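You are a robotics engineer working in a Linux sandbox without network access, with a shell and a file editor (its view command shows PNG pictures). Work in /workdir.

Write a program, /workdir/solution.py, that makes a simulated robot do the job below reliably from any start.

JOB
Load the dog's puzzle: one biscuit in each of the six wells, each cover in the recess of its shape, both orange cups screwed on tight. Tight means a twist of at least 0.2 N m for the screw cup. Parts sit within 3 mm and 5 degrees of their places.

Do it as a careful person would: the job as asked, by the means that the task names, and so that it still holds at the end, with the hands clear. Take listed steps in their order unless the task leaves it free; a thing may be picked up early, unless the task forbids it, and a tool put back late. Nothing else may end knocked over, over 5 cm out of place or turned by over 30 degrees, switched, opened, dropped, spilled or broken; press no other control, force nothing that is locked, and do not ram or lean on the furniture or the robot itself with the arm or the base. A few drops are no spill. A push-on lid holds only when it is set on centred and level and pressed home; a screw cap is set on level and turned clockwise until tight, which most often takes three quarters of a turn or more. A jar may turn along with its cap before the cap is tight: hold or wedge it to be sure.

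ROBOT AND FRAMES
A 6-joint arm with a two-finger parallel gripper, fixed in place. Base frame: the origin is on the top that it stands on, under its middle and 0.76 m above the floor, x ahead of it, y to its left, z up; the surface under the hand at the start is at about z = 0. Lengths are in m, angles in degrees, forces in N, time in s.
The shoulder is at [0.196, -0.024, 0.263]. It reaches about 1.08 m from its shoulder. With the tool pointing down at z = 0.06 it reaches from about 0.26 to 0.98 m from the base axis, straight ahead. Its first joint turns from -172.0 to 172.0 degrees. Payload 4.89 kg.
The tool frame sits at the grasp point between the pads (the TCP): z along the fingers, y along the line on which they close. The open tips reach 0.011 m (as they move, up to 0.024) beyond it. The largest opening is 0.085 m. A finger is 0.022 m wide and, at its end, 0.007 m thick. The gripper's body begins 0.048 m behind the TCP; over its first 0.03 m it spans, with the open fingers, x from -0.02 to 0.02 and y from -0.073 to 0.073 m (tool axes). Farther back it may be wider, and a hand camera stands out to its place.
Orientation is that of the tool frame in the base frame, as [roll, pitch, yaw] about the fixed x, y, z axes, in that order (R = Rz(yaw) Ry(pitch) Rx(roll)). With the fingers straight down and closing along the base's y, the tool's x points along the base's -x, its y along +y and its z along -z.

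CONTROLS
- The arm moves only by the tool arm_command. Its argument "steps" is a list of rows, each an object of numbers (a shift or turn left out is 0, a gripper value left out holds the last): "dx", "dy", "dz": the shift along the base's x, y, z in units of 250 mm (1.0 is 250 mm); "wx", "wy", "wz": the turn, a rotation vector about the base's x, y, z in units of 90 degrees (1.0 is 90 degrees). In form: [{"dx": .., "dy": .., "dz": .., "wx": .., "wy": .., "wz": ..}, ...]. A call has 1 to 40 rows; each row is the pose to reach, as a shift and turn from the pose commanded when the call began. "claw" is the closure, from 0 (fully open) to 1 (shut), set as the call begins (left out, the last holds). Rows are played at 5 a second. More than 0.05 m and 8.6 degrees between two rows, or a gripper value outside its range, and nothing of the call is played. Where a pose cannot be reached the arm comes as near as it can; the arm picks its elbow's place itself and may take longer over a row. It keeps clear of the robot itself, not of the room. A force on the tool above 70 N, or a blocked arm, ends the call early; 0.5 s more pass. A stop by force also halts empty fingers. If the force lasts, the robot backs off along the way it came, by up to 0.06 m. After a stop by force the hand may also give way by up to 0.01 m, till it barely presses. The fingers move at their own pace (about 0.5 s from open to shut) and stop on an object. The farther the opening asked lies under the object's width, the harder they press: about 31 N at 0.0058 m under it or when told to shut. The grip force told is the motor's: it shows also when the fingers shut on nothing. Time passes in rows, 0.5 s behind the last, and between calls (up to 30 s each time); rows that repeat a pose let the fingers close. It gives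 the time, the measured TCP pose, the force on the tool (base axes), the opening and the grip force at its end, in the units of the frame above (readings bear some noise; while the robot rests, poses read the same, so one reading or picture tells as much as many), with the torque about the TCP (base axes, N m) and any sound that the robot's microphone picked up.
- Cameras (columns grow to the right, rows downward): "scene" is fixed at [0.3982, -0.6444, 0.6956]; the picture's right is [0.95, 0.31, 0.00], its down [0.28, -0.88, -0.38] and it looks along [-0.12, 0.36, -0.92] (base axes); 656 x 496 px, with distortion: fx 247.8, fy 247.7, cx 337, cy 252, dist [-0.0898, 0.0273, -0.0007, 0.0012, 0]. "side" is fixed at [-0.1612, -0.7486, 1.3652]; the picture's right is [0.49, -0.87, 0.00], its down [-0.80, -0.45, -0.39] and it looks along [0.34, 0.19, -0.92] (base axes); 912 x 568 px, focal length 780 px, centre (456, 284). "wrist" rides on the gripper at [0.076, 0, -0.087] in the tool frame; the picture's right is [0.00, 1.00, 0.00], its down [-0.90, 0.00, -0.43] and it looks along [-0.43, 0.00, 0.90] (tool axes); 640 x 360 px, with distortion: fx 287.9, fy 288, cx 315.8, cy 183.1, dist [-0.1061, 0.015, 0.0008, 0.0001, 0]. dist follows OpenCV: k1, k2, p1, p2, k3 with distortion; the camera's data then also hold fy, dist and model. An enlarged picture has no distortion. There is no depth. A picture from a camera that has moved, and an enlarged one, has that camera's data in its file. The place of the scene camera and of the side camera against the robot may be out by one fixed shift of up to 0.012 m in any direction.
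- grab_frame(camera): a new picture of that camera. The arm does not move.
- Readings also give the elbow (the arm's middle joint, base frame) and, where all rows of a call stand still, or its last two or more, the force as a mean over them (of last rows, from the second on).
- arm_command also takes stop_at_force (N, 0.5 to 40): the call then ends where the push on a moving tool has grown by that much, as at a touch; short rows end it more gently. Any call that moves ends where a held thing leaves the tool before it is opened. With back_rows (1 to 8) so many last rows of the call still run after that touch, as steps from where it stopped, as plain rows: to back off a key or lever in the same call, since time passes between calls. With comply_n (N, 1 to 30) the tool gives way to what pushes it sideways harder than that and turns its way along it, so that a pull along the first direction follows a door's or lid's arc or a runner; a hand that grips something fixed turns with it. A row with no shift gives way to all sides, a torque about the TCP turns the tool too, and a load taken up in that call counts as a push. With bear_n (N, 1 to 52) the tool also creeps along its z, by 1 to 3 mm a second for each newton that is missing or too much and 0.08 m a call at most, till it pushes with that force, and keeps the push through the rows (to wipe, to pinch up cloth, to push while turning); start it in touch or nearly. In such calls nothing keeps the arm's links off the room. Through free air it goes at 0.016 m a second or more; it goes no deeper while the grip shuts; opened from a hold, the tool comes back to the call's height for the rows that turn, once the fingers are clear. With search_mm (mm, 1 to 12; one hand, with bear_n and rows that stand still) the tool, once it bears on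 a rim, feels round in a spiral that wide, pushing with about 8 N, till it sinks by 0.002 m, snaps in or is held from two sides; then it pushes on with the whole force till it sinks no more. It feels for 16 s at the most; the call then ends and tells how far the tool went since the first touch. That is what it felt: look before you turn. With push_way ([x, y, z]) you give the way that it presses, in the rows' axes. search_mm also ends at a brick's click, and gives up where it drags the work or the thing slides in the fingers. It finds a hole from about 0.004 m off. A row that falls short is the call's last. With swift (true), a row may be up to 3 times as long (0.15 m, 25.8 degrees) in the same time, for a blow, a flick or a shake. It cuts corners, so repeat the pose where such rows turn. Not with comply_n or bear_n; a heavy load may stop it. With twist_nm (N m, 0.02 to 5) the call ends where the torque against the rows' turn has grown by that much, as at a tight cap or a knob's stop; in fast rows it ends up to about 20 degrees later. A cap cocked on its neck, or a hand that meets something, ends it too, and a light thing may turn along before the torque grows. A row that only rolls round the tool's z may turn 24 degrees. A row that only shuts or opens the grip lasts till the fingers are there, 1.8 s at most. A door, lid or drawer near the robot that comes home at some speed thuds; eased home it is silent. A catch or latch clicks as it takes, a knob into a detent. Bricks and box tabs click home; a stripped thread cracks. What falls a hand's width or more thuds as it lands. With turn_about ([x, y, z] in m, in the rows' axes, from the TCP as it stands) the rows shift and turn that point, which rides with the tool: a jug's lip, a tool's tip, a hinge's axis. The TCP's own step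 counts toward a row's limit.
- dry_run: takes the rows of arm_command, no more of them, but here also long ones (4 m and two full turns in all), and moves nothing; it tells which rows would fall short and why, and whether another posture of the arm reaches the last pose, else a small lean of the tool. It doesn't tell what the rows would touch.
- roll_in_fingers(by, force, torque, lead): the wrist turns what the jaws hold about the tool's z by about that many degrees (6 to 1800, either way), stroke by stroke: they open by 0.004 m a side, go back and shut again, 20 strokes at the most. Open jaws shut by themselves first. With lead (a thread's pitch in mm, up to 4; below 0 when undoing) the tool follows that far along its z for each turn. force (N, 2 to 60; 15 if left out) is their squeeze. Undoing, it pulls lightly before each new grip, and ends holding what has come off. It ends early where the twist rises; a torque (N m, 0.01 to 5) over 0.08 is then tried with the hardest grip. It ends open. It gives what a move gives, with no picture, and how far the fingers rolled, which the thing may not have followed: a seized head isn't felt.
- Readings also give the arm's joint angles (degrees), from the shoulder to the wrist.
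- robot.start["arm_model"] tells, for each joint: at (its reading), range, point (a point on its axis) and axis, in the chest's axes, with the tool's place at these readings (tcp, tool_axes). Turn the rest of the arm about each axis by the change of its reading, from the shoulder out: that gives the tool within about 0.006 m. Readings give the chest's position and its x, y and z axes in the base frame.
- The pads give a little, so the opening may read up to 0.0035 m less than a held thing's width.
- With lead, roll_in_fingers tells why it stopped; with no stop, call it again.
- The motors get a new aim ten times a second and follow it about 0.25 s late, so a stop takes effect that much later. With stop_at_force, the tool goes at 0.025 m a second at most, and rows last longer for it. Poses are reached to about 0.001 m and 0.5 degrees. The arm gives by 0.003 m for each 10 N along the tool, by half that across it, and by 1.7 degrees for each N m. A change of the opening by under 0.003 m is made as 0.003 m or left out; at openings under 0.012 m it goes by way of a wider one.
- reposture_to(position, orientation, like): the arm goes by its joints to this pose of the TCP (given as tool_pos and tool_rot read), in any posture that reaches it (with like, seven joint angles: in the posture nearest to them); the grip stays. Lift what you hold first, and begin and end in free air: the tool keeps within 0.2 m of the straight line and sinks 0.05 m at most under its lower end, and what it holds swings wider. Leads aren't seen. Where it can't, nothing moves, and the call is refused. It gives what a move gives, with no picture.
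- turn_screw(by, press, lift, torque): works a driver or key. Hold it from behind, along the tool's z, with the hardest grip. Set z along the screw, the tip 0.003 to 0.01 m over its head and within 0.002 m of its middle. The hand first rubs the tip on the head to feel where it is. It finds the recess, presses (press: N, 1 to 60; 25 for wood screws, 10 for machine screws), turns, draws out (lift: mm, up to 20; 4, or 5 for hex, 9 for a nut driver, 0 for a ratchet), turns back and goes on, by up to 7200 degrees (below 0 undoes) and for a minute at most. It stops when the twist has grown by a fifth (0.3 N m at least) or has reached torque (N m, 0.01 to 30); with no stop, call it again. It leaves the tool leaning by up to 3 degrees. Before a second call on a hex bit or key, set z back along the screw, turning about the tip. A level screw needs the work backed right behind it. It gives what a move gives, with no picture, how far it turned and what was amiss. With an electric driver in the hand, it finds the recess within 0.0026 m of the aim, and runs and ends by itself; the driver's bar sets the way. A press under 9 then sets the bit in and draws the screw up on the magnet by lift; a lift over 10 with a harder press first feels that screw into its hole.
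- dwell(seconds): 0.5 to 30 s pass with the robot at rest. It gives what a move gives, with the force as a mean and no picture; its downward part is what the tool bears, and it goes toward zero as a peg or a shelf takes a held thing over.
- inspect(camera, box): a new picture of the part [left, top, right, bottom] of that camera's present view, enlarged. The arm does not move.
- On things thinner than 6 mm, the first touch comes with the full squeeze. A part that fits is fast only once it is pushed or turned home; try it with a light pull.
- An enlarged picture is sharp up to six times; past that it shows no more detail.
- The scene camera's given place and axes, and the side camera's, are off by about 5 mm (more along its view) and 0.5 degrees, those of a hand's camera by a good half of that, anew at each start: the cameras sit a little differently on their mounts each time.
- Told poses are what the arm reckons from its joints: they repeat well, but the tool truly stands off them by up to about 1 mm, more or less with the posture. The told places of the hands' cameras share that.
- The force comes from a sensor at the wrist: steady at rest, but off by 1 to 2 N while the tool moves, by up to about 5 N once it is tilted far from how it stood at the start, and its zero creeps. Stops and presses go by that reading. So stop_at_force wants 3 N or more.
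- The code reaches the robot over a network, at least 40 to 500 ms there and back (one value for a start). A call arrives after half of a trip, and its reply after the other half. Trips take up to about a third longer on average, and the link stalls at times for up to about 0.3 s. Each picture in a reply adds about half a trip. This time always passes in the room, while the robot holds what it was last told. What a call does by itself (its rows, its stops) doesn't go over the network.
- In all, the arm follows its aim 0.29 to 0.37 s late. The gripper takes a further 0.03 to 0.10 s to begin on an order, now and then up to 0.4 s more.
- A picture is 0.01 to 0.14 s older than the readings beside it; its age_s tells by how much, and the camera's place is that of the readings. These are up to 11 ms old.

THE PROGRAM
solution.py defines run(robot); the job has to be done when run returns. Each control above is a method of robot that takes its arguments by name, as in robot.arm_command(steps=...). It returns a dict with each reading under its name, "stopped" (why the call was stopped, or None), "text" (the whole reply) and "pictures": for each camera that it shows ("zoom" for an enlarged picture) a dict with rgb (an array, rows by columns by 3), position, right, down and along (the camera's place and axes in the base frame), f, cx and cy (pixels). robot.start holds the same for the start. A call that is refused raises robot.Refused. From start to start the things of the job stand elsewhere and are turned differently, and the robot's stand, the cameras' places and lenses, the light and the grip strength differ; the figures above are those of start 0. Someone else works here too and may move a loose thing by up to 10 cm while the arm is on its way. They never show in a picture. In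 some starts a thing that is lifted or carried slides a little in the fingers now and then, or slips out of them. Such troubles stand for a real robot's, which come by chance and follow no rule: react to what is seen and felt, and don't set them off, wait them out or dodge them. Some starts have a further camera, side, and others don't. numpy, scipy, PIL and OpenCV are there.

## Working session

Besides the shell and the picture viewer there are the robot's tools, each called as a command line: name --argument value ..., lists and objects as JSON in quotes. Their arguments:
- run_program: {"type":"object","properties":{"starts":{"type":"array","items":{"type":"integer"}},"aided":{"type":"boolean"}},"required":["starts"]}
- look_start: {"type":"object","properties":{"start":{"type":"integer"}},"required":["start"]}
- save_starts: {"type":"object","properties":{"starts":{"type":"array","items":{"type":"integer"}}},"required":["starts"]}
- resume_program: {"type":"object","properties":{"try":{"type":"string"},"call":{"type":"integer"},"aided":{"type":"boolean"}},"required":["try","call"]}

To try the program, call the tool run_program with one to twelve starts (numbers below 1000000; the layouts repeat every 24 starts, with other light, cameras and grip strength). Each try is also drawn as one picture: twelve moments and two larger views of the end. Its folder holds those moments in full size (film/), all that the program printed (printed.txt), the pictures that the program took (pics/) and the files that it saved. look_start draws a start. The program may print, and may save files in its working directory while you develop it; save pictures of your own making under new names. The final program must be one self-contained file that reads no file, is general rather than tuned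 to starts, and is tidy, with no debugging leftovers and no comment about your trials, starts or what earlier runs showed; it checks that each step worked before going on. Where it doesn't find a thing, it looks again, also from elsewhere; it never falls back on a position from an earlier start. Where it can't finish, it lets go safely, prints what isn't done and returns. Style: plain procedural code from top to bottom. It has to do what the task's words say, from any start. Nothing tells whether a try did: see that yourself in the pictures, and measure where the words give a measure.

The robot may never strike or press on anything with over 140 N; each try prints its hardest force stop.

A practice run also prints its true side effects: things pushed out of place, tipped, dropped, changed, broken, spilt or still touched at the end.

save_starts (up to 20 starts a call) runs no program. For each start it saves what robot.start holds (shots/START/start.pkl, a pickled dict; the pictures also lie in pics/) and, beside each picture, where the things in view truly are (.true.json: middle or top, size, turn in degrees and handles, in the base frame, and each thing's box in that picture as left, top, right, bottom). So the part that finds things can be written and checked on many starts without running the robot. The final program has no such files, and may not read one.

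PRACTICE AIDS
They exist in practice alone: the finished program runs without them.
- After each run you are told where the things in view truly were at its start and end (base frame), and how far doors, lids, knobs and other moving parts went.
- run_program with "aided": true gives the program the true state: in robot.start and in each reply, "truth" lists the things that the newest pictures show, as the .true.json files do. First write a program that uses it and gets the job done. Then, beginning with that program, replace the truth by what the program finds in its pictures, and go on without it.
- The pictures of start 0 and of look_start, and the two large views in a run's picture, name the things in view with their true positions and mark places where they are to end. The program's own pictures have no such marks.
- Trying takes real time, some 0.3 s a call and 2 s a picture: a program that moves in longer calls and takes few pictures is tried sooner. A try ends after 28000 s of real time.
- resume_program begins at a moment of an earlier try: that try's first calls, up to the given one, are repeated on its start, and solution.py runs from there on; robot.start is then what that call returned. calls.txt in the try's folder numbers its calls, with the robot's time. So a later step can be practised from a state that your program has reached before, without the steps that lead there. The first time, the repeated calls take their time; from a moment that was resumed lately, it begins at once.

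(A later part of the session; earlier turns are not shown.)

```bash
cd /workdir; cat src/a_geometry.py src/b_motion.py
```

```text
"""Loads the dog's puzzle: a biscuit in each well, four covers in their recesses, two cups screwed on.

Poses are 4 x 4 matrices in the base frame; a thing's pose is that of the middle of its underside.
Lengths are in metres and angles in degrees.
"""
from collections import namedtuple
from itertools import islice, product
from types import SimpleNamespace

import cv2
import numpy as np
from scipy.spatial.transform import Rotation

# What is known about the robot and the things on the table; filled in by run().
W = SimpleNamespace()

# ---------------------------------------------------------------- measures of the things

PUZZLE_TOP, NECK_TOP, LEDGE, WELL_FLOOR, WELL_RADIUS, NECK_RADIUS = 0.036, 0.048, 0.029, 0.009, 0.023, 0.0265
BOARD_TOP, BOARD_SIZES = 0.010, {"small board": (0.25, 0.20), "large board": (0.30, 0.21)}
PLATE_TOP, PLATE_RADIUS = 0.026, 0.13
WELLS = {"square": (-0.088, 0.045), "pentagon": (0.088, 0.045), "round": (-0.088, -0.045),
         "hexagon": (0.088, -0.045), "far neck": (0.0, 0.045), "near neck": (0.0, -0.045)}
NECKS = ("far neck", "near neck")
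COUNTS = {"biscuit": len(WELLS), "cup": len(NECKS)}
# Number of sides (0: a circle), apothem of the cover, apothem of the outline painted round its recess.
COVERS = {"square": (4, 0.0280, 0.0325), "pentagon": (5, 0.0280, 0.0325),
          "round": (0, 0.0300, 0.0346), "hexagon": (6, 0.0285, 0.0330)}
COVER_TOP, KNOB_TOP, KNOB_RADIUS = 0.009, 0.031, 0.0095
CUP_TOP, CUP_RADIUS, CUP_HOME, CUP_PITCH_MM = 0.023, 0.0295, 0.0365, 4
BISCUIT_TOP, LOBE_AT, LOBE_RADIUS, WAIST = 0.012, (0.0145, 0.005), 0.00575, 0.0065
# The instruction card leans back from its front edge: half width, lean, height, depth of its foot.
CARD_HALF, CARD_LEAN, CARD_TOP, CARD_FOOT = 0.21, 0.150, 0.265, 0.193


class Failed(Exception):
    """A step could not be done."""


class Missing(Failed):
    """A thing was looked for everywhere and not found."""


# ---------------------------------------------------------------- poses and solids

def shift(x=0.0, y=0.0, z=0.0):
    pose = np.eye(4)
    pose[:3, 3] = x, y, z
    return pose


def turn(x=0.0, y=0.0, z=0.0):
    """The pose turned by this rotation vector."""
    pose = np.eye(4)
    pose[:3, :3] = cv2.Rodrigues(np.radians([x, y, z]))[0]
    return pose


def inverse(pose):
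    return np.linalg.inv(pose)


def apply(pose, points):
    return np.asarray(points) @ pose[:3, :3].T + pose[:3, 3]


def unit(vectors):
    return vectors / (np.linalg.norm(vectors, axis=-1, keepdims=True) + 1e-12)


def turn_between(a, b):
    """The rotation vector, in the base's axes, that takes pose a's axes to pose b's."""
    return Rotation.from_matrix(b[:3, :3] @ a[:3, :3].T).as_rotvec(degrees=True)


def angle_between(a, b):
    return np.linalg.norm(turn_between(a, b))


def distance(a, b):
    return np.linalg.norm(a[:3, 3] - b[:3, 3])


def tilt_of(pose):
    return np.degrees(np.arccos(np.clip(pose[2, 2], -1, 1)))


def levelled(pose):
    """The pose turned the shortest way till its z points straight up."""
    axis = unit(np.cross(pose[:3, 2], [0, 0, 1]) + [1e-9, 0, 0])
    level = turn(*(axis * tilt_of(pose))) @ pose
    level[:3, 3] = pose[:3, 3]
    return level


def side_normals(sides):
    """Outward normals of a regular polygon with one side facing -y."""
    angles = np.radians(np.arange(sides) * 360 / sides - 90)
    return np.c_[np.cos(angles), np.sin(angles), np.zeros(sides)]


def prism(sides, apothem, bottom, top, at=(0.0, 0.0)):
    """A convex solid as rows (normal, offset): inside, normal . point + offset is below 0 for all rows."""
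    normals = side_normals(sides or 16)
    walls = np.c_[normals, -apothem - normals[:, :2] @ at]
    return np.vstack([walls, [0, 0, 1, -top], [0, 0, -1, bottom]])


def box(left, right, front, back, bottom, top):
    return np.c_[np.vstack([-np.eye(3), np.eye(3)]), [left, front, bottom, -right, -back, -top]]


def slab(size, top, corner):
    """A board with cut corners."""
    half = np.array(size) / 2
    reach = half.sum() * 0.7071 - 0.4142 * corner
    cuts = [[0.7071 * sx, 0.7071 * sy, 0, -reach] for sx, sy in product((-1, 1), repeat=2)]
    return np.vstack([box(-half[0], half[0], -half[1], half[1], -1, top), cuts])


def placed(pose, solids):
    back = inverse(pose)
    return [solid @ back for solid in solids]


def gap_to(solid, points):
    """A lower bound of each point's distance from the solid; negative inside."""
    return (points @ solid[:, :3].T + solid[:, 3]).max(axis=-1)


def hidden(points, eye, solids, grow=0.0):
    """Which points have one of the solids between themselves and the eye."""
    covered = np.zeros(len(points), bool)
    for solid in solids:
        start = points @ solid[:, :3].T + solid[:, 3] - grow
        rate = (eye @ solid[:, :3].T + solid[:, 3] - grow) - start
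        crossing = -start / np.where(abs(rate) < 1e-12, 1e-12, rate)
        enter = np.where(rate < 0, crossing, 0).max(axis=1)
        leave = np.where(rate >= 0, crossing, 1).min(axis=1)
        covered |= np.maximum(enter, 0) < np.minimum(leave, 1)
    return covered


def part_solids(kind):
    if kind == "cup":
        return [prism(0, CUP_RADIUS, 0, CUP_TOP - 0.002)]
    if kind == "biscuit":
        lobes = [prism(0, LOBE_RADIUS - 0.0001, 0, BISCUIT_TOP, (sx * LOBE_AT[0], sy * LOBE_AT[1]))
                 for sx, sy in product((-1, 1), repeat=2)]
        return lobes + [box(-LOBE_AT[0], LOBE_AT[0], -WAIST, WAIST, 0, BISCUIT_TOP)]
    sides, apothem, _ = COVERS[kind]
    return [prism(sides, apothem - 0.0004 * (not sides), 0, COVER_TOP), prism(0, 0.0092, 0, KNOB_TOP - 0.001)]


def prop_solid(name):
    return prism(0, PLATE_RADIUS, -1, PLATE_TOP) if name == "plate" else slab(BOARD_SIZES[name], BOARD_TOP, 0.018)


def puzzle_solids():
    necks = [prism(0, NECK_RADIUS, 0, NECK_TOP, WELLS[name]) for name in NECKS]
    return [slab((0.28, 0.195), PUZZLE_TOP, 0.022)] + necks


def card_solid():
    """The wedge that the card and its foot fill; its pose is that of the middle of its front edge."""
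    front = unit(np.array([0, -CARD_TOP, CARD_LEAN]))
    back = unit(np.array([0, CARD_TOP, CARD_FOOT - CARD_LEAN]))
    return np.vstack([box(-CARD_HALF, CARD_HALF, -0.002, CARD_FOOT, -1, CARD_TOP),
                      [*front, -0.002], [*back, -back[1] * CARD_FOOT]])


# ---------------------------------------------------------------- the arm and the hand

POINTING_DOWN = np.diag([-1.0, 1.0, -1.0, 1.0])
FULL_OPENING, HALF_FINGER = 0.085, 0.011
# What the hand carries passes at this height, over everything that can stand on the puzzle.
CARRY_HEIGHT = 0.067
CAMERA_AT = np.array([0.076, 0.0, -0.087])
STAND = [box(-0.115, 0.155, -0.215, 0.13, -1, 0.1), prism(0, 0.03, 0, 1.5, (-0.08, -0.175))]


def arm_measures(start):
    """Link lengths and offsets of the arm, from the model that the robot gives."""
    model = start["arm_model"]
    points = np.array(model["point"]) + start["chest position"]
    tcp = np.array(model["tcp"]) + start["chest position"]
    left, along = np.array(model["axis"][1]), np.array(model["tool_axes"][2])
    side = (points - points[0]) @ left
    in_plane = points - np.outer(side, left)
    tool = (tcp - points[5]) @ along
    return SimpleNamespace(
        axis=points[0], shoulder_side=side[1], wrist_side=side[5], tool=tool,
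        upper=np.linalg.norm(in_plane[3] - in_plane[1]), fore=np.linalg.norm(in_plane[4] - in_plane[3]),
        wrist=np.linalg.norm(tcp - tool * along - points[5]))


def posture_of(pose):
    """First joint, reach and height of the TCP, the tool's two leans, and the last joint."""
    wrist = pose[:3, 3] - W.arm.tool * pose[:3, 2] - W.arm.axis
    aside = np.arcsin(min(1.0, W.arm.wrist_side / np.hypot(wrist[0], wrist[1])))
    swing = np.degrees(np.arctan2(wrist[1], wrist[0]) - aside)
    back = turn(z=-swing) @ shift(*-W.arm.axis)
    lean = back @ pose @ POINTING_DOWN
    pitch, roll, spin = np.degrees([np.arctan2(lean[0, 2], lean[2, 2]), -np.arcsin(lean[1, 2]),
                                    np.arctan2(lean[1, 0], lean[1, 1])])
    return np.array([swing, lean[0, 3], pose[2, 3], pitch, roll, -spin])


def pose_of(posture):
    swing, reach, height, pitch, roll, spin = posture
    pose = turn(y=pitch) @ turn(x=roll) @ turn(z=-spin) @ POINTING_DOWN
    pose[:3, 3] = reach, W.arm.wrist_side + W.arm.tool * pose[1, 2], height
    return shift(W.arm.axis[0], W.arm.axis[1]) @ turn(z=swing) @ pose


def wrist_turn(pose):
    """How far the last joint has to turn from where it is to reach the pose."""
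    return abs(posture_of(pose)[5] - posture_of(W.tool)[5])


def arm_spheres(pose):
    """Rows (x, y, z, radius) that fill the upper arm and the forearm, or None where the pose is out of reach."""
    arm = W.arm
    swing, _, _, pitch, roll, spin = posture_of(pose)
    frame = shift(*arm.axis) @ turn(z=swing)
    hub = apply(inverse(frame), pose[:3, 3] - arm.tool * pose[:3, 2])
    bend = hub - arm.wrist * turn(y=pitch)[:3, 0]
    span = np.hypot(bend[0], bend[2])
    folded = (span ** 2 - arm.upper ** 2 - arm.fore ** 2) / (2 * arm.upper * arm.fore)
    if not (-0.93 < folded < 0.975 and bend[0] > 0.03 and abs(spin) < 171 and abs(roll) < 65):
        return None
    rise = np.arctan2(bend[2], bend[0]) + np.arccos((span ** 2 + arm.upper ** 2 - arm.fore ** 2)
                                                    / (2 * span * arm.upper))
    elbow = arm.upper * np.array([np.cos(rise), 0, np.sin(rise)])
    left = np.array([0, arm.shoulder_side, 0])
    links = [([*(0.6 * left), 0.083], [*(1.1 * left), 0.083], 4),
             ([*left, 0.07], [*(elbow / 2 + left), 0.058], 7),
             ([*(elbow / 2 + left), 0.058], [*(elbow + left), 0.07], 7),
             ([*elbow, 0.046], [bend[0], 0.005, bend[2], 0.046], 14),
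             ([bend[0], -0.02, bend[2], 0.052], [*bend, 0.052], 6),
             ([*bend, 0.052], [*hub, 0.052], 4)]
    spheres = np.vstack([np.linspace(*link) for link in links])
    spheres[:, :3] = apply(frame, spheres[:, :3])
    return spheres[:18], spheres[18:]


def tip_reach(opening):
    """How far the finger tips stand out beyond the TCP; they swing on an arc as they close."""
    return np.sqrt(0.0575 ** 2 - (opening / 2 - 0.0055) ** 2) - 0.033


def hand_spheres(opening):
    """Rows (x, y, z, radius) on the fingers and in the gripper's body, in the tool frame."""
    tip = tip_reach(opening)
    rows = [(x * (HALF_FINGER + 0.06 * up), side * (opening / 2 + out * (0.007 + 0.47 * up)), tip - up,
             0.001 + 0.08 * up)
            for side, x, out, up in product((-1, 1), (-1, -0.5, 0, 0.5, 1), (0, 1),
                                            (0, 0.005, 0.011, 0.02, 0.03, 0.04, 0.05))]
    knuckle = max(opening / 2 + 0.012, 0.042)
    rows += [(0, side * knuckle, z, 0.026) for side, z in product((-1, 0, 1), (tip - 0.068, -0.075))]
    rows += [(0, 0, -z, 0.052) for z in (0.10, 0.13, 0.16, 0.19, 0.22, 0.26)]
    rows += [(0.082, 0, -0.10, 0.034), (0.055, 0, -0.11, 0.02), (-0.045, 0, -0.12, 0.035)]
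    return np.array(rows)


def hand_solids(opening):
    """The fingers and their links as the hand camera sees them, in the tool frame."""
    tip, half = tip_reach(opening), opening / 2
    finger = np.vstack([box(-0.0125, 0.0125, half, 1, tip - 0.06, tip),
                        [0, 0.905, 0.425, -0.905 * (half + 0.008) - 0.425 * tip]])
    link = box(-0.02, 0.02, half + 0.002, max(half + 0.033, 0.064), -0.1, tip - 0.036)
    mirror = [1, -1, 1, 1]
    return [finger, link, finger * mirror, link * mirror, box(-0.02, 0.02, -0.06, 0.06, -0.1, -0.03)]


def card_solids():
    return [] if W.card is None else placed(W.card, [card_solid()])


def fixed_solids():
    """The table, the stand, the card with what stands behind it, the boards and the plate."""
    solids = [np.array([[0, 0, 1, 0]])] + STAND + card_solids()
    if W.card is not None:
        solids += placed(W.card, [box(-0.25, 0.32, CARD_FOOT, 0.45, -1, 0.19)])
    for name, pose in W.props.items():
        solids += placed(pose, [prop_solid(name)])
    return solids


def obstacles(but=None):
    solids = fixed_solids()
    if W.puzzle is not None:
        solids += placed(W.puzzle, puzzle_solids())
    for part in W.parts:
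        if part is not but and part is not W.held and part.score > 0.35:
            solids += placed(part.pose, part_solids(part.kind))
    return solids


def clearance(pose, spheres, solids):
    """The least gap between the solids and the arm with these tool-frame spheres; -1 if out of reach."""
    arm = arm_spheres(pose)
    if arm is None:
        return -1.0
    upper, fore = arm
    points, radii = np.vstack([apply(pose, spheres[:, :3]), fore[:, :3]]), np.r_[spheres[:, 3], fore[:, 3]]
    gaps = [(gap_to(solid, points) - radii).min() for solid in solids]
    # The shoulder cannot keep its distance from the card till that is slid aside.
    radii = upper[:, 3] - 0.01 * (np.arange(len(upper)) < 4)
    return min(gaps + [(gap_to(solid, upper[:, :3]) - radii).min() for solid in card_solids()])


def moving_spheres(opening):
    """The hand together with what it holds."""
    spheres = hand_spheres(opening)
    if W.held is None:
        return spheres
    rim = apply(W.grip, EDGES[W.held.kind][::3, :3])
    return np.vstack([spheres, np.c_[rim, np.full(len(rim), 0.001)]])


# ---------------------------------------------------------------- moving

def note(reply, aim=None):
    """Keeps a reply's readings. Where the tool has reached its aim, the aim is truer than the noisy reading."""
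    W.reply, W.opening = reply, reply["opening"]
    W.reading = shift(*reply["tool_pos"])
    W.reading[:3, :3] = Rotation.from_euler("xyz", reply["tool_rot"], degrees=True).as_matrix()
    arrived = aim is not None and not reply["stopped"] and distance(aim, W.reading) < 0.002
    W.tool = aim if arrived and angle_between(aim, W.reading) < 0.7 else W.reading
    if W.held is not None and reply["grasp_force"] < 1:
        kind, W.dropped = W.held.kind, True
        let_fall()
        raise Failed(f"the {kind} slipped out of the fingers")
    if any(words in (reply["stopped"] or "") for words in ("passed its limit", "blocked")):
        raise Failed("the hand met something hard")


def forget(part):
    W.parts = [other for other in W.parts if other is not part]


def let_fall():
    """Notes that the held part has left the fingers and lies somewhere below them."""
    forget(W.held)
    W.held, W.unsure_at = None, (W.tool @ W.grip)[:3, 3] * [1, 1, 0]


def rows_through(poses):
    """Rows for the robot. Past half a turn the rotation vector goes on growing rather than flip round."""
    rows, spin = [], np.zeros(3)
    for pose in poses:
        short = turn_between(W.tool, pose)
        spin = min(short, short - 360 * unit(short), key=lambda other: np.linalg.norm(other - spin))
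        values = np.r_[(pose[:3, 3] - W.tool[:3, 3]) / 0.25, spin / 90]
        rows.append(dict(zip(("dx", "dy", "dz", "wx", "wy", "wz"), values.tolist())))
    return rows


def line(start, goal, step=0.03, degrees=7.0):
    """Poses along the straight way from start (left out) to goal."""
    spin = turn_between(start, goal)
    count = int(max(1, np.ceil(distance(start, goal) / step), np.ceil(np.linalg.norm(spin) / degrees)))
    poses = []
    for share in np.arange(1, count + 1) / count:
        pose = turn(*(share * spin)) @ start
        pose[:3, 3] = start[:3, 3] + share * (goal[:3, 3] - start[:3, 3])
        poses.append(pose)
    return poses


def sweep(start, goal):
    """Poses from one posture (left out) to another, with the arm swinging about its first joint."""
    change = abs(goal - start)
    length = np.radians(change[0]) * max(start[1], goal[1]) + np.hypot(change[1], change[2]) + 0.004 * change[4]
    spin = abs(goal[0] - start[0] - goal[5] + start[5]) + change[3] + change[4]
    count = int(max(1, np.ceil(length / 0.035), np.ceil(spin / 7)))
    return [pose_of(start + (goal - start) * (index + 1) / count) for index in range(count)]


def claw_for(opening):
    return float(np.clip(1 - opening / FULL_OPENING, 0, 1))


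def follow(poses, **options):
    """Plays the poses and lets the arm settle; tells whether it was not stopped on the way."""
    poses = list(poses) + [poses[-1]] * 2
    for first in range(0, len(poses), 36):
        batch = poses[first:first + 36]
        note(W.robot.arm_command(steps=rows_through(batch), **options), batch[-1])
        if W.reply["stopped"] or "out of reach" in W.reply["text"]:
            return False
    return True


def set_opening(opening):
    note(W.robot.arm_command(steps=[{}] * 5, claw=claw_for(opening)), W.tool)


def rise(height):
    follow(line(W.tool, shift(z=height) @ W.tool, 0.015))


def feel_to(goal, force=5.0):
    """Creeps to the goal; tells whether something was touched on the way."""
    return not follow(line(W.tool, goal, 0.003, 2.0), stop_at_force=force)


def plan_route(goal, opening):
    """A clear way to the goal, as low as it can be, or None."""
    spheres, solids = moving_spheres(opening), obstacles()
    if clearance(goal, spheres, solids) < 0:
        return None
    start, end = posture_of(W.tool), posture_of(goal)
    least = min(0.004, clearance(W.tool, spheres, solids) - 0.001, clearance(goal, spheres, solids) - 0.001)
    lowest = CARRY_HEIGHT + spheres[:, 2].max()
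    routes = [[start, end]] if distance(W.tool, goal) < 0.03 or min(start[2], end[2]) > lowest else []
    for height in lowest + np.array([0, 0.02, 0.06, 0.13, 0.21, 0.29]):
        up, over = start.copy(), end.copy()
        up[2], over[2] = max(height, start[2]), max(height, end[2])
        turned, unturned = np.r_[up[:3], over[3:]], np.r_[over[:3], up[3:]]
        routes += [[start, up, over, end], [start, up, turned, over, end], [start, up, unturned, over, end]]
    for route in routes:
        poses = [pose for a, b in zip(route, route[1:]) if abs(a - b).max() > 1e-6 for pose in sweep(a, b)]
        if all(clearance(pose, spheres, solids) > least for pose in poses):
            return poses or [goal]
    return None


def robot_accepts(poses):
    """Asks the robot whether it can pass through these poses."""
    chosen = poses[::-(len(poses) // 30 + 1)][::-1]
    return "would fall short" not in W.robot.dry_run(steps=rows_through(chosen))["text"]


def travel(goal, opening=None, then=()):
    """Goes to the goal by a clear way, if there is one and the poses in `then` can be reached from it."""
    route = plan_route(goal, W.opening if opening is None else opening)
    if route is None or not robot_accepts(route + list(then)):
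        return False
    follow(route, **({} if opening is None else {"claw": claw_for(opening)}))
    return distance(W.tool, goal) < 0.005
```

```bash
cd /workdir; cat src/f_grasp.py
```

```text
# ---------------------------------------------------------------- taking a part

# For each way to hold a thing: its width, the opening to come down with, the height of the tips on it, and how far
# under its width the fingers are told to shut. A biscuit is held gently, but more firmly than just grazed.
Hold = namedtuple("Hold", "width opening height bite")
BY_ENDS, BY_CORNERS = Hold(0.0403, 0.053, 0.005, 0.0028), Hold(0.0416, 0.053, 0.005, 0.0028)
BY_WAIST, BY_KNOB = Hold(0.020, 0.032, 0.005, 0.0038), Hold(0.018, 0.036, 0.013, 0.006)
BY_RIM, BY_NECK = Hold(2 * CUP_RADIUS, 0.076, 0.007, 0.006), Hold(2 * NECK_RADIUS, 0.07, PUZZLE_TOP + 0.0075, 0.006)
STAND_OFF = 0.04


def grasp_pose(pose, hold, yaw, lean, height):
    """The tool on a part: closing across `yaw`, leaning about the closing line, its lowest corner at this height."""
    dip = HALF_FINGER * np.sin(np.radians(lean))
    tips = pose @ turn(z=yaw) @ shift(-dip, 0, height + abs(dip)) @ turn(y=lean) @ POINTING_DOWN
    return tips @ shift(z=-tip_reach(hold.width))


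def grasps_for(part):
    """Ways to take the part with a clear hand, as (hold, tool pose), the best first."""
    if part.kind == "biscuit":
        # The waist comes last: a finger can wedge between the lobes.
        ways = [(BY_CORNERS if skew else BY_ENDS, yaw + skew, lean, 0.4 * abs(lean) + 20 * bool(skew))
                for yaw, skew, lean in product((90, 270), (0, -11, 11, -22, 22), range(-80, 81, 8))]
        ways += [(BY_WAIST, yaw, lean, 45 + abs(lean)) for yaw in (0, 180) for lean in range(-48, 49, 8)]
    else:
        ways = [(BY_RIM if part.kind == "cup" else BY_KNOB, yaw, lean, 1.5 * abs(lean))
                for yaw in range(0, 360, 15) for lean in range(-42, 43, 6)]
    solids, choices = obstacles(part), []
    for hold, yaw, lean, cost in ways:
        lowest = hold.height - (0.003 if part.kind == "biscuit" and abs(lean) > 10 else 0)
        opened, clear = hand_spheres(hold.opening), []
        for height in np.arange(lowest, hold.height + 0.0035, 0.0015):
            pose = grasp_pose(part.pose, hold, yaw, lean, height)
            if (clearance(pose, np.vstack([opened, hand_spheres(hold.width)]), solids) > 0.0005
                    and clearance(pose @ shift(z=-STAND_OFF), opened, solids) > 0.002):
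                sides = clearance(shift(z=0.002) @ pose, hand_spheres(hold.opening + 0.005), solids)
                clear.append((4000 * (height - lowest) + 6000 * max(0.0, 0.003 - sides), pose))
                if sides > 0.003:
                    break
        if clear:
            cramped, pose = min(clear, key=lambda choice: choice[0])
            # A hand that leans is to have its camera on the upper side.
            cost += cramped + 0.3 * (180 - tilt_of(pose)) + 25 * max(0.0, -pose[2, 0]) + 0.04 * wrist_turn(pose)
            cost += sum(60 / (1 + (angle_between(pose, miss) / 15) ** 2) for miss in part.misses)
            choices.append((cost, hold, pose))
    return [choice[1:] for choice in sorted(choices, key=lambda choice: choice[0])]


def approach(part):
    """Brings the open hand in front of the best grasp that the arm can reach."""
    refused = []
    for hold, pose in grasps_for(part):
        if len(refused) < 40 and all(angle_between(pose, other) > 10 for other in refused):
            if travel(pose @ shift(z=-STAND_OFF), hold.opening, then=[pose]):
                return hold, pose
            refused.append(pose)
    part.misses.append(W.tool)
    raise Failed(f"there is no clear way to take the {part.kind}")


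def draw_back():
    follow(line(W.tool, W.tool @ shift(z=-STAND_OFF), 0.015))


def close_look(part):
    return snap_close(apply(part.pose, [0, 0, 0.01]), 0.036 if part.kind == "biscuit" else 0.05)


def locate(kind):
    """Finds a loose part of this kind and leaves the hand camera close over it; gives it and the view."""
    places, doubtful = [(place, span) for span in (0.36, 0.25) for place in lookouts()], []
    while True:
        parts = [part for part in loose(kind) if sum(distance(part.pose, pose) < 0.02 for pose in doubtful) < 2]
        if W.unsure_at is not None:
            place, W.unsure_at = W.unsure_at, None
            survey(place, 0.28)
        elif parts and len(doubtful) < 20:
            expected = parts[0]
            doubtful.append(expected.pose)
            if survey(expected.pose[:3, 3], 0.2):
                part = next((part for part in loose(kind) if distance(part.pose, expected.pose) < 0.03), expected)
                forget(part)
                view = close_look(part)
                if measure_part(part, [view]):
                    W.parts.append(part)
                    return part, view
        elif places:
            survey(*places.pop(0))
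        else:
            raise Missing(f"no loose {kind} was found")


def squeeze(hold):
    """Shuts the fingers on something of about the hold's width or a little less; tells whether they hold it."""
    for narrower in 0.8 * hold.bite * np.arange(4):
        set_opening(hold.width - hold.bite - narrower)
        if W.reply["grasp_force"] > 1500 * hold.bite:
            return -0.009 < W.opening - hold.width < 0.0035
        # The gripper makes no small changes, so the next try begins from a wider opening.
        set_opening(W.opening + 0.004)
    return False


def take(kind):
    """Takes a loose part of this kind and lifts it."""
    part, view = locate(kind)
    views, place = [view], part.pose[:3, 3]
    if tilt_of(part.pose) > 1 and look_at(place, 0.2, 0.7 * unit(place * [1, 1, 0]) - [0, 0, 1]):
        views.append(close_look(part))
        measure_part(part, views)
    approach(part)
    if not measure_part(part, views + [close_look(part)]):
        raise Failed(f"the {kind} is no longer where it was")
    hold, pose = approach(part)
    part.misses.append(pose)
    touched = feel_to(pose)
    if distance(W.tool, pose) > 0.003:
        draw_back()
        raise Failed(f"the fingers met something beside the {kind}")
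    if touched:
        rise(0.001)
    if not squeeze(hold):
        set_opening(hold.opening)
        draw_back()
        raise Failed(f"the fingers missed the {kind}")
    W.held, W.hold, W.grip = part, hold, inverse(W.tool) @ part.pose
    lifted = shift(z=0.012) @ W.tool
    follow([lifted] + line(lifted, shift(z=0.005) @ pose @ shift(z=-STAND_OFF), 0.015))


def check_grip():
    """Measures how the part sits in the fingers, where it may have sunk, turned or rocked."""
    kind = W.held.kind
    view = snap_close(apply(W.tool @ W.grip, [0, 0, 0.01]), 0.03 if kind == "biscuit" else 0.04)
    view.camera, view.hand = inverse(W.tool) @ view.camera, hand_solids(W.opening)
    slides = np.array([[0, 0, depth / 1000, 0, 0, np.radians(yaw)]
                       for depth, yaw in product(range(-4, 12), range(-15, 16, 3))])
    sunk, _ = search(kind, [view], nudged(W.grip, slides), 0.0012, 0.0004, SINKING)
    fits = [refine(kind, [view], W.grip, 0.0015)]
    for start, free, spread, doubt in ((sunk, FLAT, 0.0004, 0.02), (W.grip, ROCKING, 0.003, 0.06),
                                       (W.grip, SLIDING, 0.002, 0.12), (sunk, SLIDING, 0.004, 0.12)):
        slid, _ = search(kind, [view], np.array([start]), spread, 0.0004, free)
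        slid, share = refine(kind, [view], slid, 0.001, free)
        fits.append((slid, share - doubt))
    grip, share = max(fits, key=lambda fit: fit[1])
    if share > 0.35:
        W.grip = grip


def release():
    """Lets go of the held part where it is and draws the hand back."""
    W.held.pose, W.held = W.tool @ W.grip, None
    set_opening(W.hold.opening)
    draw_back()


def tidy_hand():
    """Puts what the hand holds back where it lay, or else down where it is, and draws the hand up."""
    if W.held is not None:
        travel(shift(z=0.025) @ W.held.pose @ inverse(W.grip))
        feel_to(shift(z=-0.003 - (W.tool @ W.grip)[2, 3]) @ W.tool, 4.0)
        release()
    elif W.reply["grasp_force"] > 3:
        set_opening(W.opening + 0.015)
    if W.tool[2, 3] < 0.09:
        rise(0.09 - W.tool[2, 3])


def reach_over(well, height, opening, closing=np.zeros(3)):
    """Brings the upright hand over a well; gives the pose that has its tips at this height there.

    With `closing`, the fingers are to close along that direction.
    """
    tips = [well_pose(well, height) @ turn(z=yaw) @ POINTING_DOWN for yaw in range(0, 360, 15)]
    for pose in sorted(tips, key=lambda pose: wrist_turn(pose) - 1000 * abs(pose[:3, 1] @ closing)):
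        pose = pose @ shift(z=-tip_reach(opening))
        if travel(shift(z=CARRY_HEIGHT + 0.006 - height) @ pose, opening, then=[pose]):
            return pose
    raise Failed(f"there is no clear way to the {well} well")
```

```bash
cd /workdir; cat src/e_find.py
```

```text
# ---------------------------------------------------------------- finding the parts

# The range of hue angles of each kind, which glare hardly changes, and the log colour of the puzzle's wood.
HUES = {"square": (-25, 25), "pentagon": (115, 178), "round": (73, 105), "hexagon": (-165, -105),
        "cup": (33, 72), "biscuit": (50, 76)}
WOOD = np.array([0.17, 0.07, -0.16])
TOPS = {"biscuit": BISCUIT_TOP, "cup": CUP_TOP, **dict.fromkeys(COVERS, COVER_TOP)}


def colours_at(view, points):
    return sample(view.image, project(view, points)[None])[0]


def looks_like(kind, pose, view):
    """Whether the top of a part at this pose has the hue of its kind."""
    spots = circle(0.004, 12)[0] * (3.5, 1) if kind == "biscuit" else circle(0.021, 12)[0]
    colours = colours_at(view, apply(pose, np.c_[spots, np.full(12, TOPS[kind])]))
    red, green, blue = np.median(colours, axis=0) - W.white
    hue = np.degrees(np.arctan2(green - blue, red - green))
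    return HUES[kind][0] < hue < HUES[kind][1] and np.hypot(green - blue, red - green) > 0.25


def gap_to_puzzle(points):
    return gap_to(placed(W.puzzle, puzzle_solids())[0], points)


def on_puzzle(points):
    return gap_to_puzzle(points * [1, 1, 0]) < 0


def ground_under(point):
    """The height of what a thing at this point would lie on."""
    if on_puzzle(point):
        return PUZZLE_TOP
    boards = [placed(pose, [prop_solid(name)])[0] for name, pose in W.props.items()]
    return BOARD_TOP if any(gap_to(board, point * [1, 1, 0]) < 0 for board in boards) else 0.0


def screens_for(part=None):
    """What can stand between the camera and a thing."""
    screens = STAND + card_solids()
    for other in W.parts:
        if other is not part and other.score > 0.35:
            screens += placed(W.tool @ W.grip if other is W.held else other.pose, part_solids(other.kind))
    return screens


def likely_spots(kind, view, centre, half):
    """Points near the centre where a patch of the kind's colour stands out, the plainest first."""
    step = 0.002
    span = np.arange(-half, half, step)
    grid = np.dstack([*np.meshgrid(span + centre[0], span + centre[1]), np.zeros((len(span), len(span)))])
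    wooden = on_puzzle(grid)
    grid[..., 2] = TOPS[kind] + np.where(wooden, PUZZLE_TOP, 0.8 * BOARD_TOP)
    pixels = project(view, grid)
    size = (0.005 if kind == "biscuit" else 0.016) / step
    colours = sample(view.image, pixels)
    patches = cv2.GaussianBlur(colours, (0, 0), size) - cv2.GaussianBlur(colours, (0, 0), 2.5 * size)
    # A biscuit is lighter than the table, but against the puzzle's wood it is only more orange.
    relief = np.where(wooden, patches @ TINTS["cup" if kind == "biscuit" else kind], patches @ TINTS[kind])
    peaks = (relief == cv2.dilate(relief, np.ones((17, 17)))) & (relief > 0.04) & in_picture(view, pixels, 8)
    spots = grid[peaks][np.argsort(-relief[peaks])]
    return spots[~hidden(spots, view.camera[:3, 3], view.hand + STAND + card_solids(), 0.002)]


def tilts_of(pose, kind):
    """The pose, and others with the top in the same place but leaning."""
    top, angles = shift(z=TOPS[kind]), (15, 30, 42) if kind == "biscuit" else (8, 16)
    leans = [(0, 0)] + [angle * way for angle in angles for way in circle(1, 8)[0]]
    return np.array([pose @ top @ shift(*offset) @ turn(*lean) @ inverse(top) for lean in leans
                     for offset in product((-0.003, 0, 0.003), repeat=2)])


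def sightings(kind, view, centre, half):
    """Level poses where a part of this kind might lie; by the puzzle's edge it may lie on top or below."""
    eye = view.camera[:3, 3]
    for spot in likely_spots(kind, view, centre, half)[:24 if kind == "biscuit" else 5]:
        for ground in {ground_under(spot), PUZZLE_TOP}:
            place = spot + (eye - spot) * (ground + TOPS[kind] - spot[2]) / (eye - spot)[2]
            if ground == ground_under(spot) or on_puzzle(place):
                yield shift(place[0], place[1], ground)


def parts_in(view, kind, centre, half):
    """The parts of this kind that the view shows near the centre, each with its score."""
    found, screens = [], STAND + card_solids()
    for pose in sightings(kind, view, centre, half):
        # The wells and their painted outlines can pass for parts, so more is asked of a part on the puzzle.
        least = (0.3 if kind == "biscuit" else 0.42) + 0.09 * (pose[2, 3] == PUZZLE_TOP)
        poses = pose_grid(pose, 0.009, 0.003, range(0, 180, 12))
        pose, score = search(kind, [view], poses, 0.003, 0.0015, screens=screens)
        if score > least / 3:
            pose, score = search(kind, [view], tilts_of(pose, kind), 0.0025, 0.0008, TILTED, screens)
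        if score > least and looks_like(kind, pose, view) and gap_to_puzzle(apply(pose, [0, 0, TOPS[kind]])) > 0.005:
            found.append(SimpleNamespace(kind=kind, pose=pose, score=score, well=None, misses=[]))
    return found


def note_parts(view, centre, half):
    """Brings the list of loose parts up to date with what the view shows near the centre."""
    def apart(a, b):
        return np.linalg.norm(a.pose[:2, 3] - b.pose[:2, 3])

    def in_sight(part):
        spot = apply(part.pose, [[0, 0, TOPS[part.kind]]])
        return (abs(spot[0, :2] - centre[:2]).max() < half - 0.02 and in_picture(view, project(view, spot), 25)[0]
                and not hidden(spot, view.camera[:3, 3], view.hand + STAND + card_solids(), 0.01)[0])

    def same_place(a, b):
        if b.well and a.kind != b.kind:
            return False
        return apart(a, b) < (0.018 if a.kind == b.kind == "biscuit" and not b.well else 0.034)

    wanted = [kind for kind in TOPS if sum(part.kind == kind for part in W.parts if part.well) < COUNTS.get(kind, 1)]
    fresh = [part for kind in wanted for part in parts_in(view, kind, centre, half)]
    known, W.parts = loose(), [part for part in W.parts if part.well or part is W.held]
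    for part in sorted(fresh, key=lambda part: -part.score) + [part for part in known if not in_sight(part)]:
        if not any(same_place(part, other) for other in W.parts):
            part.misses = next((old.misses for old in known if old.kind == part.kind and apart(old, part) < 0.01), [])
            W.parts.append(part)


def loose(kind=None):
    """The loose parts, or those of one kind: first what is in the way on the puzzle, then the surest."""
    parts = [part for part in W.parts if kind in (None, part.kind) and not part.well and part is not W.held]
    return sorted(parts, key=lambda part: 0.2 * len(part.misses) - part.score - 0.4 * on_puzzle(part.pose[:3, 3]))


def note_props(view, centre):
    """Looks for the boards and the plate near the centre of a wide view."""
    screens = screens_for() + placed(W.puzzle, puzzle_solids())
    for names, half, yaws in ((list(BOARD_SIZES), 0.17, range(0, 180, 6)), (["plate"], 0.45, [0])):
        poses = pose_grid(shift(*centre[:2]), half, 0.015, yaws)
        fits = [(*search(name, [view], poses, 0.01, 0.002, screens=screens), name) for name in names]
        pose, score, name = max(fits, key=lambda fit: fit[1])
        if score > max(0.2 if name == "plate" else 0.15, W.prop_scores.get(name, 0)):
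            W.props[name], W.prop_scores[name] = refine(name, [view], pose, 0.004, screens=screens)[0], score


def survey(point, span, props=False):
    """Looks down on a point of the table and notes what lies round it."""
    if not look_at(point, span):
        return False
    view = snap()
    if props:
        note_props(view, point)
    note_parts(view, point, 0.8 * span)
    return True


def lookouts():
    """Points round the puzzle to look for parts at; first those to either side of it, as seen from the card."""
    frame = shift(*W.puzzle[:2, 3])
    frame[:3, :3] = (W.puzzle if W.card is None else W.card)[:3, :3]
    spots = [(0.33, 0), (-0.33, 0), (0, 0), (0.3, -0.2), (-0.3, -0.2), (0.45, 0.1), (-0.45, 0.1), (0, -0.28),
             (0.3, 0.25), (-0.3, 0.25), (0.55, -0.15), (-0.55, -0.15)]
    return [apply(frame, [*spot, 0]) for spot in spots]


def measure_part(part, views):
    """Fits a part's whole pose to close views; tells whether they show it there."""
    kind, screens = part.kind, screens_for(part)
    poses = np.concatenate([tilts_of(levelled(part.pose), kind), [part.pose]])
    pose, score = search(kind, views, poses, 0.0025, 0.0004, FREE, screens)
    pose, share = refine(kind, views, pose, 0.001, FREE, screens)
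    # From above a small tilt hardly shows, so a part is taken to lie flat where it can and where that fits as well.
    ground, flat = ground_under(pose[:3, 3]), levelled(pose)
    flat[2, 3] = ground
    flat, flat_score = search(kind, views, pose_grid(flat, 0.008, 0.002, (-6, 0, 6)), 0.002, 0.0004, FLAT, screens)
    flat, flat_share = refine(kind, views, flat, 0.001, FLAT, screens)
    underside = apply(flat, 1.05 * EDGES[kind][::2, :3])
    if flat_share > share - 0.04 and max(map(ground_under, underside)) <= ground:
        pose, score = flat, max(score, flat_score)
    # The part may have been moved between the views, so the newest one has to show it.
    share = refine(kind, views[-1:], pose, 0.001, FLAT, screens)[1]
    if score < (0.18 if kind == "biscuit" else 0.4) or share < 0.55 or pose[2, 3] < ground - 0.021:
        return False
    part.pose = pose
    return True


# ---------------------------------------------------------------- finding the puzzle and the card

def well_pose(name, height):
    return W.puzzle @ shift(*WELLS[name], height)


def set_puzzle(pose):
    """Notes the puzzle's place; what is already in it has moved with it."""
    for part in W.parts:
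        if part.well:
            part.pose = pose @ inverse(W.puzzle) @ part.pose
    W.puzzle = pose


def look_around(swing, reach):
    """Four pictures from high up, the hand turned by a quarter between them."""
    posture = posture_of(W.tool)
    follow(sweep(posture, np.r_[posture[:2], max(posture[2], 0.33), posture[3:]]))
    views = []
    for spin in np.array([135, 45, -45, -135]) * (1 if posture[5] > 0 else -1):
        follow(sweep(posture_of(W.tool), np.array([swing, np.clip(reach, 0.35, 0.7), 0.40, 0, 0, spin])))
        views.append(snap())
    return views


def spot_puzzle(views, centre, half, calibrate=False):
    """Searches the views for the puzzle; tells whether they show it."""
    poses = pose_grid(shift(*centre[:2]), half, 0.02, range(0, 180, 10))
    rough, _ = search("puzzle sketch", views, poses, 0.012, 0.004)
    screens = STAND + card_solids()
    pose, _ = max((search("puzzle", views, np.array([rough @ turn(z=yaw)]), 0.008, 0.002, screens=screens)
                   for yaw in (0, 180)), key=lambda fit: fit[1])
    pose, share = refine("puzzle", views, pose, 0.006, screens=screens, calibrate=calibrate)
    if share > 0.55:
        set_puzzle(pose)
    return share > 0.55


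def paper_view(view):
    """The view with 1 where it shows the colour of paper and 0 where it does not."""
    red, green, blue = np.moveaxis(view.image - W.white, 2, 0)
    paper = np.exp(-((red - green) ** 2 + (green - blue) ** 2) / 0.09) * np.clip((green + 1.4) / 0.6, 0, 1)
    return SimpleNamespace(**{**vars(view), "image": np.dstack([paper] * 3).astype(np.float32)})


def paper_shares(poses, views):
    """For each pose of the card: how much of it the views show, and in the colour of paper."""
    skin = np.array([[x, share * y, share * z] for x in np.linspace(-0.19, 0.19, 7) for share in (0.15, 0.4, 0.65, 0.9)
                     for y, z in ((CARD_LEAN, CARD_TOP), (CARD_FOOT, 0))])
    points, total, count = skin @ poses[:, :3, :3].transpose(0, 2, 1) + poses[:, None, :3, 3], 0, 0
    for view in views:
        pixels = project(view, points)
        seen = in_picture(view, pixels)
        total, count = total + (sample(view.image, pixels)[..., 0] * seen).sum(axis=1), count + seen.sum(axis=1)
    return total / np.maximum(count, 0.55 * len(skin) * len(views))


def spot_card(views, poses):
    """Searches the views for the card near these poses; tells whether they show it."""
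    views = [paper_view(view) for view in views]
    poses = poses[paper_shares(poses, views) > 0.45]
    if not len(poses):
        return False
    pose, score = search("card", views, poses, 0.015, 0.002)
    seen = score > 0.24 and paper_shares(pose[None], views)[0] > 0.55
    if seen:
        W.card = refine("card", views, pose, 0.004)[0]
    return seen


def note_white(views):
    """Takes the camera's colour cast from the puzzle's bare wood."""
    bare = apply(W.puzzle, [[x, y, PUZZLE_TOP] for x in (-0.044, 0.044) for y in (-0.08, -0.01, 0, 0.01, 0.08)])
    wood = [colours_at(view, bare)[in_picture(view, project(view, bare)) & ~hidden(bare, view.camera[:3, 3], view.hand)]
            for view in views]
    W.white = np.median(np.vstack(wood), axis=0) - WOOD


def find_scene():
    """Finds the puzzle, and the card that faces it, before the arm swings far."""
    swing, reach = posture_of(W.tool)[:2]
    for blind_swing in (20, -40, 70, -100, 0):
        views = look_around(swing, reach)
        if not spot_puzzle(views, W.tool[:3, 3], 0.6, calibrate=True) and W.puzzle is None:
            swing = np.clip(swing + blind_swing, -105, 105)
            continue
        note_white(views)
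        poses = pose_grid(W.puzzle, 0.4, 0.025, range(0, 360, 6))
        towards = np.einsum("nij,ni->nj", poses[:, :3, :3], W.puzzle[:3, 3] - poses[:, :3, 3])
        if spot_card(views, poses[(towards[:, 1] < -0.08) & (abs(towards[:, 0]) < 0.28)]):
            return
        swing, reach = (np.array([swing, reach]) + posture_of(W.puzzle @ POINTING_DOWN)[:2]) / 2
    if W.puzzle is None:
        raise Missing("the puzzle was not found")


def calibrate_camera():
    """Measures how the hand camera sits on its mount, from near and far views of the puzzle."""
    for _ in range(3):
        views, before, facing = [], W.mount_error, unit(W.tool[:3, 0] * [1, 1, 0])
        for span, yaw in ((0.33, 0), (0.16, 0), (0.16, 120), (0.16, 240)):
            if look_at(apply(W.puzzle, [0, 0, PUZZLE_TOP]), span, facing=apply(turn(z=yaw), facing), strictness=0.2):
                views.append(snap())
        pose, _ = refine("puzzle", views, W.puzzle, 0.006, screens=screens_for(), calibrate=True)
        pose, share = refine("puzzle", views, pose, 0.002, screens=screens_for(), calibrate=True)
        if share > 0.85:
            set_puzzle(pose)
            note_white(views)
            return
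        W.mount_error = before
        find_puzzle_again()


def find_puzzle_again():
    for slant in ((0, 0, -1), (0.4, 0, -1), (0, 0.4, -1), (-0.3, -0.3, -1)):
        if look_at(W.puzzle[:3, 3], 0.38, slant) and spot_puzzle([snap()], W.puzzle[:3, 3], 0.24):
            return
    raise Failed("the puzzle was lost from sight")


def check_puzzle():
    """Measures the puzzle anew from close by; tells whether the picture shows it about where it was."""
    view, screens = snap(), screens_for()
    pose, share = refine("puzzle", [view], W.puzzle, 0.005, screens=screens)
    pose, share = refine("puzzle", [view], pose, 0.002, RAISED, screens)
    seen = share > 0.65 and abs(pose[2, 3]) < 0.004
    if seen:
        set_puzzle(pose)
    return seen


def look_into(well):
    """Brings the hand camera straight over a well, following the puzzle if that has moved."""
    for _ in range(3):
        before = W.puzzle
        if look_at(well_pose(well, WELL_FLOOR)[:3, 3], 0.17, strictness=2.0) and check_puzzle():
            if distance(before, W.puzzle) < 0.004:
                return
        else:
            find_puzzle_again()
    raise Failed("the well could not be looked into")
```

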